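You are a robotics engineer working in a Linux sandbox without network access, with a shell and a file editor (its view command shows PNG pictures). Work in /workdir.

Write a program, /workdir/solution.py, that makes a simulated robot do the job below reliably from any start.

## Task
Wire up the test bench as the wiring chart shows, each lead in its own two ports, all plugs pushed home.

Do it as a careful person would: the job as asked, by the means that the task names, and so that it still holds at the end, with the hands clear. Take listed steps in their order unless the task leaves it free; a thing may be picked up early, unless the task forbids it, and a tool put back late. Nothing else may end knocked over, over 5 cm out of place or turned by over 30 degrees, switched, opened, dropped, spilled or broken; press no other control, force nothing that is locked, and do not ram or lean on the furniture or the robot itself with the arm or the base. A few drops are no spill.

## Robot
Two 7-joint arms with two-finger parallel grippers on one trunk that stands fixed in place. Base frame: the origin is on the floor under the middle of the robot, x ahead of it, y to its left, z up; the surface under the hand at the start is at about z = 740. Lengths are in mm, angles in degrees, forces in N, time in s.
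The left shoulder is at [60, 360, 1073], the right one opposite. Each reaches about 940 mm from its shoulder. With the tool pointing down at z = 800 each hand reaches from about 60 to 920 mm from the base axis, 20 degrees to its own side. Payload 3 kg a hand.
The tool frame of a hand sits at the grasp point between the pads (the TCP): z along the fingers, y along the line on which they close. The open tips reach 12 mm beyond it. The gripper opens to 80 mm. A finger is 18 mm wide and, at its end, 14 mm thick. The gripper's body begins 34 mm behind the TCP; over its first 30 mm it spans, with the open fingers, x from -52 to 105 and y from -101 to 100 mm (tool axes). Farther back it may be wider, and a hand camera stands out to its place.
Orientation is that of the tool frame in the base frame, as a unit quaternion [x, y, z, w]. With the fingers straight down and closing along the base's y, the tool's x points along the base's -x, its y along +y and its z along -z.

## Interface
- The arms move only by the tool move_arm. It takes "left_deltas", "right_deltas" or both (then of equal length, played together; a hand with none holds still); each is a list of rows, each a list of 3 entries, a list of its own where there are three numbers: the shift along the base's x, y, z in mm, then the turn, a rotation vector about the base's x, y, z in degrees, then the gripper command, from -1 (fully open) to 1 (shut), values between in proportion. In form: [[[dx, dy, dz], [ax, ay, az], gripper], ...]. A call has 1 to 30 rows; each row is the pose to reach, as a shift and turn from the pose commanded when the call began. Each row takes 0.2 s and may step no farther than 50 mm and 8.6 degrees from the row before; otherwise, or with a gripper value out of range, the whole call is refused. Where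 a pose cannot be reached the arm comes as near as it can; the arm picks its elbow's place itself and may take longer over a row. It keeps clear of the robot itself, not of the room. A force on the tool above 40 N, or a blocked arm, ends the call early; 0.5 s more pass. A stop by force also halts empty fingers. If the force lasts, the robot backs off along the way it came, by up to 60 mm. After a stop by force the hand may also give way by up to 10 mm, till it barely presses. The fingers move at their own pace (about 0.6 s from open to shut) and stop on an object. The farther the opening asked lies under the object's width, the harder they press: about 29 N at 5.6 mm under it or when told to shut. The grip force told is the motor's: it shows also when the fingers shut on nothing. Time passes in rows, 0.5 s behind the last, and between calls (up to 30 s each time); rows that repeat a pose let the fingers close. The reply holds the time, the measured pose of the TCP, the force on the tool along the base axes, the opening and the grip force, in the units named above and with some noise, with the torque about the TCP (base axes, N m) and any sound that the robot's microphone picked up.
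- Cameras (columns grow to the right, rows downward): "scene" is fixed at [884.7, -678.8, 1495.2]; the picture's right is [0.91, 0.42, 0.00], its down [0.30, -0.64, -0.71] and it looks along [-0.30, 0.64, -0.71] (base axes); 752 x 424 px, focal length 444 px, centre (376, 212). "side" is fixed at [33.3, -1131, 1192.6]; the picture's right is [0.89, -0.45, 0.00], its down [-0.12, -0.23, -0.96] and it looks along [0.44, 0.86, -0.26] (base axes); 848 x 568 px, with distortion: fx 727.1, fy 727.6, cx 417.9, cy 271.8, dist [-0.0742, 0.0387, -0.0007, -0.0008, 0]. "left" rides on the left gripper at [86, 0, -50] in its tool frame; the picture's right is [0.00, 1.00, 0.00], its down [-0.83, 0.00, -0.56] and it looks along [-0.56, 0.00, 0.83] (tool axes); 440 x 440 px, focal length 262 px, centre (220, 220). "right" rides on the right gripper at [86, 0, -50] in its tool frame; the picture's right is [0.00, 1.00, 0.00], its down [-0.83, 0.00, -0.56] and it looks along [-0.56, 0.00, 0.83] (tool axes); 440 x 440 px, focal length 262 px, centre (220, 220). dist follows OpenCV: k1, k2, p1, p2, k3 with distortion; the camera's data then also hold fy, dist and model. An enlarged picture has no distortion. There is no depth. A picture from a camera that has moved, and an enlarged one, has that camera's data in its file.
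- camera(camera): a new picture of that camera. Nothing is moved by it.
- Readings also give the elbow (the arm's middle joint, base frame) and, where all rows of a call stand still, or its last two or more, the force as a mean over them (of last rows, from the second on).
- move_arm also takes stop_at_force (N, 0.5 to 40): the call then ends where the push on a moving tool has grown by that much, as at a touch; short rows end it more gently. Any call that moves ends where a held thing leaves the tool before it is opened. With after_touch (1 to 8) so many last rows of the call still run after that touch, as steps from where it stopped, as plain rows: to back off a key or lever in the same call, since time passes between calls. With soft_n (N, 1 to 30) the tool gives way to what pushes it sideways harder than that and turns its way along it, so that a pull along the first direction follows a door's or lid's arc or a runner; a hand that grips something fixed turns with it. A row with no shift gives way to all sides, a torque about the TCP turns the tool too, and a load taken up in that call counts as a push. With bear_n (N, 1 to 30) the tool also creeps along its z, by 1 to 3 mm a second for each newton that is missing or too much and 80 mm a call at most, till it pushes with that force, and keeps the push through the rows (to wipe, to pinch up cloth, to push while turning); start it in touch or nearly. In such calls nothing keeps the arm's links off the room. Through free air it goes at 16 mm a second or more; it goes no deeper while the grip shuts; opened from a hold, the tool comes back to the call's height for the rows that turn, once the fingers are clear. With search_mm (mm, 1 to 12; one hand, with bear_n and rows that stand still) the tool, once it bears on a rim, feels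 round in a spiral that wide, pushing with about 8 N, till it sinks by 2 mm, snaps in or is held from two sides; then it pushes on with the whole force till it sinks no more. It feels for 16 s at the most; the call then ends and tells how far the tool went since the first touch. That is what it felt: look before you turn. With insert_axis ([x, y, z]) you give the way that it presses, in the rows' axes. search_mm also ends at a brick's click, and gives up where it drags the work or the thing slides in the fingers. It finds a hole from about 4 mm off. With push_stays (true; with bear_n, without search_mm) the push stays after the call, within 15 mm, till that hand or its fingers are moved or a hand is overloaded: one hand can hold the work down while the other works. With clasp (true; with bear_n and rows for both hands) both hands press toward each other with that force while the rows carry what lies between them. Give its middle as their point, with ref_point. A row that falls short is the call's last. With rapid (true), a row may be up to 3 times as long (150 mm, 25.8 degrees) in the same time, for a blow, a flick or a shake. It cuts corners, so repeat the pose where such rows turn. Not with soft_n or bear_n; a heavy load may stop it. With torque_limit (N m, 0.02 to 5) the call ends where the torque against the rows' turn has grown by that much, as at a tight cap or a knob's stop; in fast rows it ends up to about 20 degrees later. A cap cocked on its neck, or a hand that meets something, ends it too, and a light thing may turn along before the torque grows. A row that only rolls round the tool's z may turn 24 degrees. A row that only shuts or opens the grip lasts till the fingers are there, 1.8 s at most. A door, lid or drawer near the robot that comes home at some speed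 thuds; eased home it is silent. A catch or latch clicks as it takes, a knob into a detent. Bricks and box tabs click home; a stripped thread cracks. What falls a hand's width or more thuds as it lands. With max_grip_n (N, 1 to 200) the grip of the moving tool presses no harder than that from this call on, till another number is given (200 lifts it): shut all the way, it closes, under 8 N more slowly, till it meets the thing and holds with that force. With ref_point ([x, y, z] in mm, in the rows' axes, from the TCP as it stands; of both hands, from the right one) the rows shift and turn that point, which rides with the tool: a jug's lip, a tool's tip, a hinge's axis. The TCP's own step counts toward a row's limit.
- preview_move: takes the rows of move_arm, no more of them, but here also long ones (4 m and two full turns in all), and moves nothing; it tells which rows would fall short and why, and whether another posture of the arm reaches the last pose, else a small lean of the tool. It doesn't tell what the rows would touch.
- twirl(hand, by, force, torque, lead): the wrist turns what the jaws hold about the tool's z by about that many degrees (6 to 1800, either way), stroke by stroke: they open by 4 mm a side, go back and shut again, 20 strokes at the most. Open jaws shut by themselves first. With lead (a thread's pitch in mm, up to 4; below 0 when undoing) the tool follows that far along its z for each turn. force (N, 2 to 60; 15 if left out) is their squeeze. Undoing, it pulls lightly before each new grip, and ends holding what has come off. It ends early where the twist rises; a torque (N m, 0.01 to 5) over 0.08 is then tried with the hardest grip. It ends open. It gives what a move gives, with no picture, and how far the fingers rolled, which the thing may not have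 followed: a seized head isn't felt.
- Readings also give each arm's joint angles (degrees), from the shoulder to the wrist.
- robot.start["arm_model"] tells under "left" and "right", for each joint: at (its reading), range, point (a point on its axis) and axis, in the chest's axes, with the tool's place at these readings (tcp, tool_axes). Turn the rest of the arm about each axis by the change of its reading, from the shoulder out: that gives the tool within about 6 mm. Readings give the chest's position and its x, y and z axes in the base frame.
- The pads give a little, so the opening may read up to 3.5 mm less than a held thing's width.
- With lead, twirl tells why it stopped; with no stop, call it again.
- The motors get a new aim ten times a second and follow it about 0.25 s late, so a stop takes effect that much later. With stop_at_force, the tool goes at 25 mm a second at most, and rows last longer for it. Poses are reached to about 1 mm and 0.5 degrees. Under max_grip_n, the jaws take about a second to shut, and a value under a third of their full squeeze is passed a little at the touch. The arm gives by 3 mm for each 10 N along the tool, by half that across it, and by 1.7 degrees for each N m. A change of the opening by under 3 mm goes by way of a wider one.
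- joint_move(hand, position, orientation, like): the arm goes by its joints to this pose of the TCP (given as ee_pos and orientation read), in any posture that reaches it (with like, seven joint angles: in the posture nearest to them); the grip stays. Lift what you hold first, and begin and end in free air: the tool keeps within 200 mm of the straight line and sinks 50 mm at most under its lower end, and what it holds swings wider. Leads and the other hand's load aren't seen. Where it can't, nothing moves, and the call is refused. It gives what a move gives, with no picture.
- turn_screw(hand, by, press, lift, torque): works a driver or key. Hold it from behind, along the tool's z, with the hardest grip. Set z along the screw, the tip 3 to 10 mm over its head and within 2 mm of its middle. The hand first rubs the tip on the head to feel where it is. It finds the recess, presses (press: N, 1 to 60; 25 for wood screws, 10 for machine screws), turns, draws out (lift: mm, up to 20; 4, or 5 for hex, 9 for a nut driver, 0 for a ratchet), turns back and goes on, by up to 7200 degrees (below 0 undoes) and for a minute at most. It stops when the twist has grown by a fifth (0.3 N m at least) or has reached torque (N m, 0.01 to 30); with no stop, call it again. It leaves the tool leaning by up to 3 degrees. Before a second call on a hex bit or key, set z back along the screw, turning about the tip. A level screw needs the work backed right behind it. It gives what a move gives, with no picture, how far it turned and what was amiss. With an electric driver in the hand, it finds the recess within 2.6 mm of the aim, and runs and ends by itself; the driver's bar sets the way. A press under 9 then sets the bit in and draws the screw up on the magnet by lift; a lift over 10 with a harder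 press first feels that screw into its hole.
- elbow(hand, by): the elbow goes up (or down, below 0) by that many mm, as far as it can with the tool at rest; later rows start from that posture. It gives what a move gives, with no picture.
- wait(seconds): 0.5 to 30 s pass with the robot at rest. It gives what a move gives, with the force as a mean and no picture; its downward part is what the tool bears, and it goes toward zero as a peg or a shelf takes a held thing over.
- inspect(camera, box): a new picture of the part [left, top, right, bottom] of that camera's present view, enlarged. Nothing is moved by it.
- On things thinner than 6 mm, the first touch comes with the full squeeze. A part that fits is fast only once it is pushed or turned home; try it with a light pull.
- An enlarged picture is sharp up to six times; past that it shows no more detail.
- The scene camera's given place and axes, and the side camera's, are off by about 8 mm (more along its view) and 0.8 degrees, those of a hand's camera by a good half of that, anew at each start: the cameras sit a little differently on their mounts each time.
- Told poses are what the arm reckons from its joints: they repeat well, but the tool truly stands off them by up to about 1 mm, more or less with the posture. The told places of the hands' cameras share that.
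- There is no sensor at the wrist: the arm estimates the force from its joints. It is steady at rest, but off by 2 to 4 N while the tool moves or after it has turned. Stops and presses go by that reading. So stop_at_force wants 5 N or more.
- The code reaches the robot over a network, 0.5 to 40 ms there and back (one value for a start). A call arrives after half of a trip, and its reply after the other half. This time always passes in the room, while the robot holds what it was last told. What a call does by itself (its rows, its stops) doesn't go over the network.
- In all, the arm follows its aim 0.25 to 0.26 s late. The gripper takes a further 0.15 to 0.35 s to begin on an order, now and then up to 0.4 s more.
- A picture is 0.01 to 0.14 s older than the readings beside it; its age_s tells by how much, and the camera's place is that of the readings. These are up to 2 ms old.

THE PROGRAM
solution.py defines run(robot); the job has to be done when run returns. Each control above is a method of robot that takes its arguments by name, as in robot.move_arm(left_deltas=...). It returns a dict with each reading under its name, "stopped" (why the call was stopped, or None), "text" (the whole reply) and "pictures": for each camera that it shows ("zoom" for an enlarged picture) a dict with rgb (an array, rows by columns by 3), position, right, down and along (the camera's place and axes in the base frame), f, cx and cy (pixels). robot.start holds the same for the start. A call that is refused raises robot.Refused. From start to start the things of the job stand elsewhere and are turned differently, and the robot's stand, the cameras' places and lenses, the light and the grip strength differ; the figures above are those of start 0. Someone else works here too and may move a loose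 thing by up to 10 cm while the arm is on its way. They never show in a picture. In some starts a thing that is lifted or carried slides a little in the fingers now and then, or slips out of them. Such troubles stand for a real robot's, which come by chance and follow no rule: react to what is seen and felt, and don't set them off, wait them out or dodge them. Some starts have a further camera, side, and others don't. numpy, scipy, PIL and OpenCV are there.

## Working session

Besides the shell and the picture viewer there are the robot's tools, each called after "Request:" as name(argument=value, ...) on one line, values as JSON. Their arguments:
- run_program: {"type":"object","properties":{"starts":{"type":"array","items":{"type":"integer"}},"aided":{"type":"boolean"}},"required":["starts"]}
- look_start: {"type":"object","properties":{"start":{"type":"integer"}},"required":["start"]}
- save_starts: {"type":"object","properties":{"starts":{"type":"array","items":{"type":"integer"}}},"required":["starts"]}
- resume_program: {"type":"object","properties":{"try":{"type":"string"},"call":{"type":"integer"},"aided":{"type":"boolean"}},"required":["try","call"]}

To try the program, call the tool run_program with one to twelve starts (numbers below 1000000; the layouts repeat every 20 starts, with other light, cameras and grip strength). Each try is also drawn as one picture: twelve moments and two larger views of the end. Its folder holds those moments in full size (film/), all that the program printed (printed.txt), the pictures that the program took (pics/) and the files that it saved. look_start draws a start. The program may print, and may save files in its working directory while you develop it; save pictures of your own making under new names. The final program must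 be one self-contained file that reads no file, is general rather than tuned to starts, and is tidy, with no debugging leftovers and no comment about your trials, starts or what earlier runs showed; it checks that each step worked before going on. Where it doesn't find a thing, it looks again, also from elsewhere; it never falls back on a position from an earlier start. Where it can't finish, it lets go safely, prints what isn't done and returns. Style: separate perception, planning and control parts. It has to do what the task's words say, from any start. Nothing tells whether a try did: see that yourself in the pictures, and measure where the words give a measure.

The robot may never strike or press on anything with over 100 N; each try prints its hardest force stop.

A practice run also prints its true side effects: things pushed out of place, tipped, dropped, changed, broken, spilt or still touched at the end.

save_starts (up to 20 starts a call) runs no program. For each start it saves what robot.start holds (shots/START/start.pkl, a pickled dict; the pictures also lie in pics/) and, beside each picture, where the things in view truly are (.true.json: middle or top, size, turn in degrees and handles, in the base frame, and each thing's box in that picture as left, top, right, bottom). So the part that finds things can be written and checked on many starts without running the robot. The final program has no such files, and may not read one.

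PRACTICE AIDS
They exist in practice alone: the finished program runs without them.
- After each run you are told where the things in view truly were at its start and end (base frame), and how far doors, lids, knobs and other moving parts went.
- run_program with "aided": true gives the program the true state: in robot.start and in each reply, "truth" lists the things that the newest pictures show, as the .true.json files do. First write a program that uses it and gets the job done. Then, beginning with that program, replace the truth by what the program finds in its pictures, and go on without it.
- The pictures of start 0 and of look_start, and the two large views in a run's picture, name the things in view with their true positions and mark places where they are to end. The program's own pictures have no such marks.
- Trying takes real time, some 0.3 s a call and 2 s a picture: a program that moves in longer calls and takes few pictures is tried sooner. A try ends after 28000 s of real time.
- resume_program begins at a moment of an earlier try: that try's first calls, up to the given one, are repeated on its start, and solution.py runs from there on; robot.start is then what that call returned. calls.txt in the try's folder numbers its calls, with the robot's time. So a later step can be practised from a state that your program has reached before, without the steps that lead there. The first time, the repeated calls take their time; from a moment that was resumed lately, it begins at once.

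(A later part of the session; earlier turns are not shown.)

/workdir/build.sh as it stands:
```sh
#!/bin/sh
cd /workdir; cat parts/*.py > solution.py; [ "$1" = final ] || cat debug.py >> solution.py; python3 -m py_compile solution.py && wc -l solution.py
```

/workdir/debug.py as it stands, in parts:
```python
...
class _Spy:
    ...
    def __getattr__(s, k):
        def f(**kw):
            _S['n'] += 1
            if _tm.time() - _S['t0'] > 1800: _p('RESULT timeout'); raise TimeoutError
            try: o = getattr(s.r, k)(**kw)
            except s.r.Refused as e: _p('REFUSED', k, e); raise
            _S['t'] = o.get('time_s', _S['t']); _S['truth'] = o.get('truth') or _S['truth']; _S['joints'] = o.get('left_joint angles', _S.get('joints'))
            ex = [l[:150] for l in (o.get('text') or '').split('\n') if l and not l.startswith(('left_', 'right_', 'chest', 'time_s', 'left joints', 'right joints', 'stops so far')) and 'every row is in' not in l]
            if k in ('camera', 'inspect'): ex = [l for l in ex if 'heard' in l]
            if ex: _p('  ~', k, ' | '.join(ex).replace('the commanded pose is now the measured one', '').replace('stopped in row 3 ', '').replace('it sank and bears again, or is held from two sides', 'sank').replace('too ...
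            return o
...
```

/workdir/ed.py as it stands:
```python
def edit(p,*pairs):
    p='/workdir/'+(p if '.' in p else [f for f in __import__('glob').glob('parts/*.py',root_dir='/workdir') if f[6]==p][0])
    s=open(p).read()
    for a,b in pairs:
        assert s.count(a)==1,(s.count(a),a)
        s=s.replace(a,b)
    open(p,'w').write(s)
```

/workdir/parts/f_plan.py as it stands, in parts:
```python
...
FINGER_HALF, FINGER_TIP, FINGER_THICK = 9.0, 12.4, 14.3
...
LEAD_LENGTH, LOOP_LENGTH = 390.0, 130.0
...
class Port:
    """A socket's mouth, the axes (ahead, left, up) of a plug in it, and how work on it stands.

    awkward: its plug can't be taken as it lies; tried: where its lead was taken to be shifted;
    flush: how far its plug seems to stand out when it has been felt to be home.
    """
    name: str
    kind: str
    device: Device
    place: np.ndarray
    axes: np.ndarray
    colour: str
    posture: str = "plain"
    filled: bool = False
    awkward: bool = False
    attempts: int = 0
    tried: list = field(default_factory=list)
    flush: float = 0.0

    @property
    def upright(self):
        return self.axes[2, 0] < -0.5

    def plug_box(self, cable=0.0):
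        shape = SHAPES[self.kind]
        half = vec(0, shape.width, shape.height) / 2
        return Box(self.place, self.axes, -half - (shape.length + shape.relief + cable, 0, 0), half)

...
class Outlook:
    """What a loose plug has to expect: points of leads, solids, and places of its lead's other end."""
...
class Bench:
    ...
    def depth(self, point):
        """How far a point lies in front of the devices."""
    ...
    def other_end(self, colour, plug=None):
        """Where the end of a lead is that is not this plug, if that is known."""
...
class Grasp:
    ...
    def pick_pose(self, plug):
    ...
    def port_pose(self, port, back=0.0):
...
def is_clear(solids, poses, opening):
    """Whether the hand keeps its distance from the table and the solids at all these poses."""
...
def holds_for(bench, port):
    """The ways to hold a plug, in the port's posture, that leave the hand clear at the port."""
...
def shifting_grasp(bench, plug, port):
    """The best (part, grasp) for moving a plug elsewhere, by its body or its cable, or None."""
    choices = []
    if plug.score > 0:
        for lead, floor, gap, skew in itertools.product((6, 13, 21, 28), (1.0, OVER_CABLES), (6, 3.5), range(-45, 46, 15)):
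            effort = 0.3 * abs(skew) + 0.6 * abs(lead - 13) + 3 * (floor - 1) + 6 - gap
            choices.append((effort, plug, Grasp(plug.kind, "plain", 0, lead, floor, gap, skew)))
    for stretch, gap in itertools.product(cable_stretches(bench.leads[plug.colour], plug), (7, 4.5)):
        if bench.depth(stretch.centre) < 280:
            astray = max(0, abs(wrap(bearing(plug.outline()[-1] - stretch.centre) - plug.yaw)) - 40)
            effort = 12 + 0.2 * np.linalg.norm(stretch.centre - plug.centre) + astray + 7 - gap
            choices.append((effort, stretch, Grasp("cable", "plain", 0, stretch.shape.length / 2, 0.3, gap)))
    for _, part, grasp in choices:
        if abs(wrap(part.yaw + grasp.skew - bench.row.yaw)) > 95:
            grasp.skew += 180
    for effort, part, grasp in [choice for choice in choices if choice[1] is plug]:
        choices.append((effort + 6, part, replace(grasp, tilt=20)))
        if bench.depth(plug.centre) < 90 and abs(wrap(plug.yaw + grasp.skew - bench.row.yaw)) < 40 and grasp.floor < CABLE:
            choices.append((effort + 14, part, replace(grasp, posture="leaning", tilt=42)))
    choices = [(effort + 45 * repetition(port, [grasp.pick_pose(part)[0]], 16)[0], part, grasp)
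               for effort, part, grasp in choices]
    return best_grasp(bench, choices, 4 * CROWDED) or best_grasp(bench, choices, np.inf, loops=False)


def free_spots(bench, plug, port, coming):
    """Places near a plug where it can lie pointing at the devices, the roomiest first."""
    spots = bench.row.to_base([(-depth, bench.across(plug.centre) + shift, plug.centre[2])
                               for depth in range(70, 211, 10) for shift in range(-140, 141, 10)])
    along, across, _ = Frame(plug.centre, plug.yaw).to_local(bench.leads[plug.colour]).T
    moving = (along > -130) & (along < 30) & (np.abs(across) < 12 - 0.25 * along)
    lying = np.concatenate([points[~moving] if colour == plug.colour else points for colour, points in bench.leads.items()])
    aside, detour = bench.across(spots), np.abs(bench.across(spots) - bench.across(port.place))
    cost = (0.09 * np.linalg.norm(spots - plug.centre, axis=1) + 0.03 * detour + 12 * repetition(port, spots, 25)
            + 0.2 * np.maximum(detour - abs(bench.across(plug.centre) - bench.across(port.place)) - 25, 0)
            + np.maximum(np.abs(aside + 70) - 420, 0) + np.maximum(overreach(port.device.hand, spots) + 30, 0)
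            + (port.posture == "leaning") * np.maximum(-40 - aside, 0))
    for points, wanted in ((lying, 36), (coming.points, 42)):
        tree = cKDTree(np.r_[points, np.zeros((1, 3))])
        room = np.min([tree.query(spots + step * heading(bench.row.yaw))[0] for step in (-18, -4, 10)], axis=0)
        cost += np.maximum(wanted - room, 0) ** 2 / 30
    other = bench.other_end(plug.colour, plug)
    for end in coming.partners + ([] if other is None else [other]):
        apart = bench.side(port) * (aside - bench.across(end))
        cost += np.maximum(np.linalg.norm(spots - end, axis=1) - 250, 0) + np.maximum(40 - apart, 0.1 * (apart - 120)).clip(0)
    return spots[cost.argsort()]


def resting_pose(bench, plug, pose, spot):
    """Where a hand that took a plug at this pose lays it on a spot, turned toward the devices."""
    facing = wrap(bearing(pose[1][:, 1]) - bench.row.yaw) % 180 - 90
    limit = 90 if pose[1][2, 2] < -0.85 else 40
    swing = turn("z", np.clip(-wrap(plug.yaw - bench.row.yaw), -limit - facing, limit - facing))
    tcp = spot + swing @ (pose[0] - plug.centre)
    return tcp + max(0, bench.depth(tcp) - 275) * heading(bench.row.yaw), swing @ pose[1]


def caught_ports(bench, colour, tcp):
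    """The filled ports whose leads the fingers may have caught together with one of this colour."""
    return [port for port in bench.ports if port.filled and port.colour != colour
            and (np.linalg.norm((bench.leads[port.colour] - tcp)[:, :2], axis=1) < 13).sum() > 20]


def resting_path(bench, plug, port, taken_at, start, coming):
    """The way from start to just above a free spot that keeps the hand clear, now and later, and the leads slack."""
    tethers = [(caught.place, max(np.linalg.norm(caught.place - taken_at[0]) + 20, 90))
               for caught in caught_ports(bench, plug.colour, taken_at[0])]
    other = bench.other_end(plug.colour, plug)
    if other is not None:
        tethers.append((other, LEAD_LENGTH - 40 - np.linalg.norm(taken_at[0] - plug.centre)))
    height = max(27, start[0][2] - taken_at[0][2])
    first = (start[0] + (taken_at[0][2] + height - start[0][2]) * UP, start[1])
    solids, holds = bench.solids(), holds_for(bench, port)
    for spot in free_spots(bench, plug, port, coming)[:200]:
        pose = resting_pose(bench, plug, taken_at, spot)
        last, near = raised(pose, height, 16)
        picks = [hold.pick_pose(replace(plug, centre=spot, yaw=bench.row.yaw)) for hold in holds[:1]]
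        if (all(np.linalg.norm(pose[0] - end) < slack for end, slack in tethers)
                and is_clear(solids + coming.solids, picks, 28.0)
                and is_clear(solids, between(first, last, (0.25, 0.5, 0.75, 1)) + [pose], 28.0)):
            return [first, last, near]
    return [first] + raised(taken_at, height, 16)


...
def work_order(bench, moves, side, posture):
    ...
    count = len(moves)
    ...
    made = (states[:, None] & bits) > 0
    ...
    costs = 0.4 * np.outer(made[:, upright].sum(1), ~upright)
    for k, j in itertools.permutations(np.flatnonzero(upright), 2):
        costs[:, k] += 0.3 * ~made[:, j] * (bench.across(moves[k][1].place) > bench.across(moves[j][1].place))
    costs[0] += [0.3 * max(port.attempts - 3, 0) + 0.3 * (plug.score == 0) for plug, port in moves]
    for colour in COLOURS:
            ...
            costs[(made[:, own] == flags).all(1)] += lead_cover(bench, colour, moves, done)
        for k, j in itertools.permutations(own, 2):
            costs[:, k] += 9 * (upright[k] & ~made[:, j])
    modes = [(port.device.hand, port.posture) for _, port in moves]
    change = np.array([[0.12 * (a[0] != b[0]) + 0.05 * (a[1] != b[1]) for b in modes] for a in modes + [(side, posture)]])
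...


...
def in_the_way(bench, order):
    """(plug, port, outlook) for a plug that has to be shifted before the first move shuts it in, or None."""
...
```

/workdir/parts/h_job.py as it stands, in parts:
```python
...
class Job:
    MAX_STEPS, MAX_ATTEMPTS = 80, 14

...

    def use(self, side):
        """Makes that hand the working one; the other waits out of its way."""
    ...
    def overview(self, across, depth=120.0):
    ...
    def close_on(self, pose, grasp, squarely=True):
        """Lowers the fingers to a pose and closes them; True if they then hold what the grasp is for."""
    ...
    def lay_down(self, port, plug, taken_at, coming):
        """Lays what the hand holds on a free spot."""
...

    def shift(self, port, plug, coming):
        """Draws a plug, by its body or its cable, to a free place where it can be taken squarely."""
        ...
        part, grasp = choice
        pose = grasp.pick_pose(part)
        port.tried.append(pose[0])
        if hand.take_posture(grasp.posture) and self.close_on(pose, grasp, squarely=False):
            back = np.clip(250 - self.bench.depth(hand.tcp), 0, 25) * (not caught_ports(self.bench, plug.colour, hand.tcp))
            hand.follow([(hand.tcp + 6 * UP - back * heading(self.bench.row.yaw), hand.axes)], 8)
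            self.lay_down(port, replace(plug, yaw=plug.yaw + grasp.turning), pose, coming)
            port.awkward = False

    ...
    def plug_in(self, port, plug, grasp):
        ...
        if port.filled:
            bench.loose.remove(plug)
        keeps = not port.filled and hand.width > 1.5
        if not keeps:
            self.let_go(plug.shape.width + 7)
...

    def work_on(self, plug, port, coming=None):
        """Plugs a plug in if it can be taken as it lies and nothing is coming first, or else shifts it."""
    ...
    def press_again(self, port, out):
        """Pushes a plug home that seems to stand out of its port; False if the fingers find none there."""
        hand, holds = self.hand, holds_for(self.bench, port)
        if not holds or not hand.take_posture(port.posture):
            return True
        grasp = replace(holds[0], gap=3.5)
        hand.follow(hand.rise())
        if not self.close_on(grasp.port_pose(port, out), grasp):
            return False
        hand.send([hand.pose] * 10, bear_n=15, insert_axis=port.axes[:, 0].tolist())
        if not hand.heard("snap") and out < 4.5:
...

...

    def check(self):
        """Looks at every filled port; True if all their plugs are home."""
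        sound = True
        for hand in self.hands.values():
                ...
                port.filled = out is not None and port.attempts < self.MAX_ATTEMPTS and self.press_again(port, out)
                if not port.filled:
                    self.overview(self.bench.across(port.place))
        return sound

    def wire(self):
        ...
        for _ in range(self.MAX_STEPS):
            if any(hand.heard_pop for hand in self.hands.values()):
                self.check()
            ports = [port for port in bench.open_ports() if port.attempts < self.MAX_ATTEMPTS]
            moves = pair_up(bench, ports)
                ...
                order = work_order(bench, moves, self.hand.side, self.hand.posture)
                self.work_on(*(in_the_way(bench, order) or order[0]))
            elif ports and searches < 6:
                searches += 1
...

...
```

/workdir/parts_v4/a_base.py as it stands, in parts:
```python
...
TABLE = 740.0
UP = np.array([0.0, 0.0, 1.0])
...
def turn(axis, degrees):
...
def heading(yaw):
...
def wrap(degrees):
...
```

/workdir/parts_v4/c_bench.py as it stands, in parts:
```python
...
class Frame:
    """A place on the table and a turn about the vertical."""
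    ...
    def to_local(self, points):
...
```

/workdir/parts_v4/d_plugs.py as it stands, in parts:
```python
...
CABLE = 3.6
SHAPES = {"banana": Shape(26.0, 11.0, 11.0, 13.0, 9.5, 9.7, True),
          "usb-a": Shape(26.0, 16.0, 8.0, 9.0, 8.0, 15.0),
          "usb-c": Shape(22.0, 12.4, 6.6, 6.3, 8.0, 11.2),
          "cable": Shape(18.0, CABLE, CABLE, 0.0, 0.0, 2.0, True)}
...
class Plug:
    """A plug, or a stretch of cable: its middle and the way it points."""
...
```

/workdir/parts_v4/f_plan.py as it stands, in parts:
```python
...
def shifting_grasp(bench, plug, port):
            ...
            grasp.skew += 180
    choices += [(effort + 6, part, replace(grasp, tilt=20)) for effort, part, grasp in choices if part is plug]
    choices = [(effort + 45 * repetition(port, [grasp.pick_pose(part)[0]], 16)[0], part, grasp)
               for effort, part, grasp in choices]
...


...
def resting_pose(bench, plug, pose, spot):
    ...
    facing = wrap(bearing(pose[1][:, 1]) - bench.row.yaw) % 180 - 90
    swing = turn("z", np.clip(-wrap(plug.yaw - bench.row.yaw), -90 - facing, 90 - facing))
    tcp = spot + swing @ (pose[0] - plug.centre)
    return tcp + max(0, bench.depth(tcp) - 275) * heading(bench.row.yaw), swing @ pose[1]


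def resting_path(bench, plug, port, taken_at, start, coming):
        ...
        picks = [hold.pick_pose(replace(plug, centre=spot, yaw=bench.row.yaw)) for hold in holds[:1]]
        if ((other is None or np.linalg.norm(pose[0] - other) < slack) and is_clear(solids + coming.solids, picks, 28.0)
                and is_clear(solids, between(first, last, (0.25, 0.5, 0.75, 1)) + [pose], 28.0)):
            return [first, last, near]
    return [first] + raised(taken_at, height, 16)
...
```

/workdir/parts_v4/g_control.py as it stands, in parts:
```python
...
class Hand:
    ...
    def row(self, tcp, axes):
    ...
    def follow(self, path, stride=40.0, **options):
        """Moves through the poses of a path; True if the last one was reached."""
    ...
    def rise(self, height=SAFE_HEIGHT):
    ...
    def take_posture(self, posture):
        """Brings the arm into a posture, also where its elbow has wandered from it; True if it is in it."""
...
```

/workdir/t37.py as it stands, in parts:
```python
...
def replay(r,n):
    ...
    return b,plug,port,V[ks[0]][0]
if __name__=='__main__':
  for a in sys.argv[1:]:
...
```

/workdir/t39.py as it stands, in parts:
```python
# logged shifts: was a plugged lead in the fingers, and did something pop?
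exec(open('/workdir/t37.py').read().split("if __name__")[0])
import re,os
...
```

```bash
cd /workdir && cat > /tmp/e.py <<'EOF'
exec(open('/workdir/ed.py').read())
edit('f',
('''    for effort, part, grasp in [choice for choice in choices if choice[1] is plug]:
        choices.append((effort + 6, part, replace(grasp, tilt=20)))
        if bench.depth(plug.centre) < 90 and abs(wrap(plug.yaw + grasp.skew - bench.row.yaw)) < 40 and grasp.floor < CABLE:
            choices.append((effort + 14, part, replace(grasp, posture="leaning", tilt=42)))
''','''    choices += [(effort + 6, part, replace(grasp, tilt=20)) for effort, part, grasp in choices if part is plug]
'''),
('''    limit = 90 if pose[1][2, 2] < -0.85 else 40
    swing = turn("z", np.clip(-wrap(plug.yaw - bench.row.yaw), -limit - facing, limit - facing))
''','''    swing = turn("z", np.clip(-wrap(plug.yaw - bench.row.yaw), -90 - facing, 90 - facing))
'''),
('''def caught_ports(bench, colour, tcp):
    """The filled ports whose leads the fingers may have caught together with one of this colour."""
    return [port for port in bench.ports if port.filled and port.colour != colour
            and (np.linalg.norm((bench.leads[port.colour] - tcp)[:, :2], axis=1) < 13).sum() > 20]


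def resting_path(bench, plug, port, taken_at, start, coming):
    """The way from start to just above a free spot that keeps the hand clear, now and later, and the leads slack."""
    tethers = [(caught.place, max(np.linalg.norm(caught.place - taken_at[0]) + 20, 90))
               for caught in caught_ports(bench, plug.colour, taken_at[0])]
    other = bench.other_end(plug.colour, plug)
    if other is not None:
        tethers.append((other, LEAD_LENGTH - 40 - np.linalg.norm(taken_at[0] - plug.centre)))
''','''def resting_path(bench, plug, port, taken_at, start, coming):
    """The way from start to just above a free spot that keeps the hand clear, now and later, and the lead slack."""
    other = bench.other_end(plug.colour, plug)
    slack = LEAD_LENGTH - 40 - np.linalg.norm(taken_at[0] - plug.centre)
'''),
('''        if (all(np.linalg.norm(pose[0] - end) < slack for end, slack in tethers)
                and is_clear(solids + coming.solids, picks, 28.0)
''','''        if ((other is None or np.linalg.norm(pose[0] - other) < slack)
                and is_clear(solids + coming.solids, picks, 28.0)
'''),
('''def free_spots(''','''def endangered_port(bench, part, grasp):
    """The filled port that a grasp would tug at, as it pinches that port's lead too; None if there is none."""
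    frame = Frame(grasp.pick_pose(part)[0], part.yaw + grasp.skew)
    ports = []
    for port in bench.ports:
        along, across, _ = np.abs(frame.to_local(bench.leads[port.colour])).T
        pinched = ((along < FINGER_HALF) & (across < grasp.opening / 2)).sum() > 25
        if port.filled and not port.upright and port.colour != part.colour and pinched and grasp.floor < CABLE:
            ports.append((np.linalg.norm(port.place - frame.origin), port))
    distance, port = min(ports, key=lambda pair: pair[0], default=(0, None))
    return port if distance < 175 else None


def free_spots('''),
('''    flush: how far its plug seems to stand out when it has been felt to be home.
''','''    flush: how far its plug seems to stand out when it has been felt to be home;
    waits_for: a port whose plug this one's lead has been in the way of.
'''),
('''    flush: float = 0.0
''','''    flush: float = 0.0
    waits_for: object = None
'''),
('''    for k, j in itertools.permutations(np.flatnonzero(upright), 2):
        costs[:, k] += 0.3 * ~made[:, j] * (bench.across(moves[k][1].place) > bench.across(moves[j][1].place))
''','''    for (k, (_, port)), (j, (_, other)) in itertools.permutations(enumerate(moves), 2):
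        arches_over = port.upright and other.upright and bench.across(port.place) > bench.across(other.place)
        costs[:, k] += ~made[:, j] * (0.3 * arches_over + 1.5 * (port.waits_for is other)
                                      + 9 * (port.upright and port.colour == other.colour))
'''),
('''        for k, j in itertools.permutations(own, 2):
            costs[:, k] += 9 * (upright[k] & ~made[:, j])
''',''))
edit('h',
('''        pose = grasp.pick_pose(part)
        port.tried.append(pose[0])
        if hand.take_posture(grasp.posture) and self.close_on(pose, grasp, squarely=False):
            back = np.clip(250 - self.bench.depth(hand.tcp), 0, 25) * (not caught_ports(self.bench, plug.colour, hand.tcp))
            hand.follow([(hand.tcp + 6 * UP - back * heading(self.bench.row.yaw), hand.axes)], 8)
''','''        blocking = endangered_port(self.bench, part, grasp)
        if blocking is not None and blocking.waits_for is not port:
            blocking.waits_for = port
            self.unplug(blocking)
            return
        pose = grasp.pick_pose(part)
        port.tried.append(pose[0])
        if hand.take_posture("plain") and self.close_on(pose, grasp, squarely=False):
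            back = np.clip(250 - self.bench.depth(hand.tcp), 0, 25) * heading(self.bench.row.yaw)
            hand.follow([(hand.tcp + 6 * UP - back, hand.axes)], 8)
'''),
('''    def shift(self, port, plug, coming):''','''    def take_at_port(self, port, out=0.0):
        """Closes the fingers on a plug that stands that far out of its port; the grasp, or None if it failed."""
        hand, holds = self.use(port.device.hand), holds_for(self.bench, port)
        if not holds or not hand.take_posture(port.posture):
            return None
        grasp = replace(holds[0], gap=3.5)
        hand.follow(hand.rise())
        return grasp if self.close_on(grasp.port_pose(port, out), grasp) else None

    def unplug(self, port):
        """Draws a plug out of its port again and lays it aside."""
        grasp = self.take_at_port(port)
        if grasp is None:
            return
        self.hand.follow([grasp.port_pose(port, 25), grasp.port_pose(port, 70)], 6)
        port.filled, self.hand.heard_pop = False, False
        shape = SHAPES[port.kind]
        below = (port.place - (70 + shape.length / 2) * port.axes[:, 0]) * (1, 1, 0) + (TABLE + shape.height / 2) * UP
        plug = Plug(port.colour, port.kind, below, self.bench.row.yaw)
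        self.lay_down(port, plug, grasp.pick_pose(plug), Outlook())

    def shift(self, port, plug, coming):'''),
('''        hand, holds = self.hand, holds_for(self.bench, port)
        if not holds or not hand.take_posture(port.posture):
            return True
        grasp = replace(holds[0], gap=3.5)
        hand.follow(hand.rise())
        if not self.close_on(grasp.port_pose(port, out), grasp):
            return False
''','''        hand, grasp = self.hand, self.take_at_port(port, out)
        if grasp is None:
            return False
'''),
('''            bench.loose.remove(plug)
''','''            bench.loose.remove(plug)
            port.tried.clear()
'''),
('''    def check(self):
        """Looks at every filled port; True if all their plugs are home."""
''','''    def check(self, last=None):
        """Looks at every filled port; True if all their plugs are home. Those that came out wait for the port last."""
'''),
('''                if not port.filled:
                    self.overview(self.bench.across(port.place))
''','''                if not port.filled:
                    port.waits_for = last if last and last.colour != port.colour else None
                    self.overview(self.bench.across(port.place))
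'''),
('''            if any(hand.heard_pop for hand in self.hands.values()):
                self.check()
''',''),
('''                self.work_on(*(in_the_way(bench, order) or order[0]))
''','''                move = in_the_way(bench, order) or order[0]
                self.work_on(*move)
                if any(hand.heard_pop for hand in self.hands.values()):
                    self.check(move[1])
'''),
('MAX_STEPS, MAX_ATTEMPTS = 80, 14','MAX_STEPS, MAX_ATTEMPTS = 100, 18'))
EOF
python3 /tmp/e.py && ./build.sh && grep -n "def press_again" -A14 parts/h_job.py && cat > t40.py <<'EOF'
exec(open('/workdir/t37.py').read().split("if __name__")[0])
for a in sys.argv[1:]:
    r,ns=a.split(':')
    for n in map(int,ns.split(',')):
        b,plug,port,v=replay(r,n);ch=shifting_grasp(b,plug,port);e=ch and endangered_port(b,*ch)
        print(r,n,ch and (ch[0].kind,ch[0].centre,ch[1]),e and e.name)
EOF
python3 t40.py 016_start56:73,169,192,474,570 016_start50:427 015_start21:222 014_start24:196; python3 t34.py 016_start46:178,194,209 016_start56:58
```

```text
1849 solution.py
274:    def press_again(self, port, out):
275-        """Pushes a plug home that seems to stand out of its port; False if the fingers find none there."""
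276-        hand, grasp = self.hand, self.take_at_port(port, out)
277-        if grasp is None:
278-            return False
279-        hand.send([hand.pose] * 10, bear_n=15, insert_axis=port.axes[:, 0].tolist())
280-        if not hand.heard("snap") and out < 4.5:
281-            port.flush = out
282-        self.let_go(grasp.opening)
283-        return True
284-
285-    def measure(self, ports):
286-        """How far each of a device's plugs stands out, as seen from above; None for an empty port."""
287-        bench, hand = self.bench, self.use(ports[0].device.hand)
288-        points = np.concatenate([port.plug_box(20).corners(35) for port in ports])
016_start56 73 ('cable', array([564.06, 257.99, 741.8 ]), Grasp(kind='cable', posture='plain', tilt=0, lead=9.0, floor=0.3, gap=7, skew=0.0)) None
016_start56 169 ('cable', array([606.24, 224.65, 741.8 ]), Grasp(kind='cable', posture='plain', tilt=0, lead=9.0, floor=0.3, gap=7, skew=0.0)) supply +
016_start56 192 ('cable', array([572.21, 141.19, 741.8 ]), Grasp(kind='cable', posture='plain', tilt=0, lead=9.0, floor=0.3, gap=7, skew=0.0)) None
016_start56 474 ('cable', array([561.73, 176.22, 741.8 ]), Grasp(kind='cable', posture='plain', tilt=0, lead=9.0, floor=0.3, gap=7, skew=0.0)) None
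016_start56 570 ('banana', array([570. , 215.1, 745.5]), Grasp(kind='banana', posture='plain', tilt=0, lead=13, floor=4.3, gap=6, skew=-15)) None
016_start50 427 ('cable', array([657.93,  37.84, 741.8 ]), Grasp(kind='cable', posture='plain', tilt=0, lead=9.0, floor=0.3, gap=4.5, skew=0.0)) None
015_start21 222 ('cable', array([ 596.7, -336.8,  741.8]), Grasp(kind='cable', posture='plain', tilt=0, lead=9.0, floor=0.3, gap=7, skew=0.0)) None
014_start24 196 ('cable', array([558.54, 376.06, 741.8 ]), Grasp(kind='cable', posture='plain', tilt=0, lead=9.0, floor=0.3, gap=7, skew=0.0)) None
```

View /workdir/v/a.png

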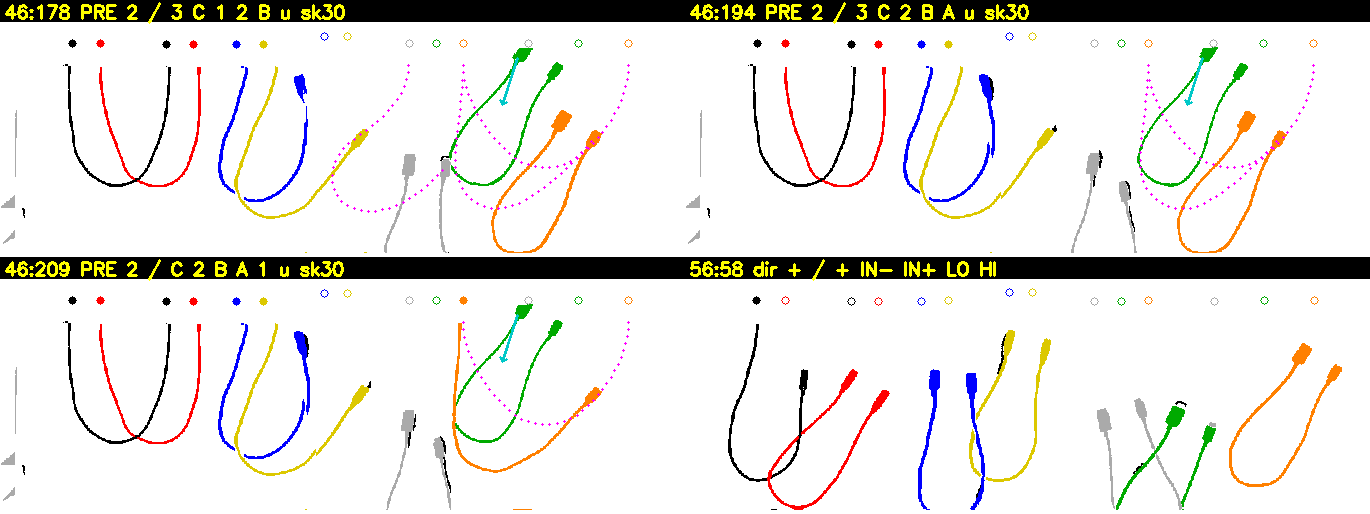

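```bash
cd /workdir && cat > /tmp/e.py <<'EOF'
exec(open('/workdir/ed.py').read())
edit('f',('''(across < grasp.opening / 2)).sum() > 25''','''(across < grasp.opening / 2 + 1)).sum() > 12'''))
EOF
python3 /tmp/e.py && sed -i 's/> 1800: _p/> 2600: _p/' debug.py && ./build.sh && python3 t40.py 016_start56:73,192 015_start36:73 014_start23:277
```

```text
1849 solution.py
016_start56 73 ('cable', array([564.06, 257.99, 741.8 ]), Grasp(kind='cable', posture='plain', tilt=0, lead=9.0, floor=0.3, gap=7, skew=0.0)) supply +
016_start56 192 ('cable', array([572.21, 141.19, 741.8 ]), Grasp(kind='cable', posture='plain', tilt=0, lead=9.0, floor=0.3, gap=7, skew=0.0)) None
015_start36 73 ('cable', array([563.28, 258.18, 741.8 ]), Grasp(kind='cable', posture='plain', tilt=0, lead=9.0, floor=0.3, gap=7, skew=0.0)) supply +
014_start23 277 ('cable', array([618.23, 177.47, 741.8 ]), Grasp(kind='cable', posture='plain', tilt=0, lead=9.0, floor=0.3, gap=7, skew=0.0)) tester HI
```

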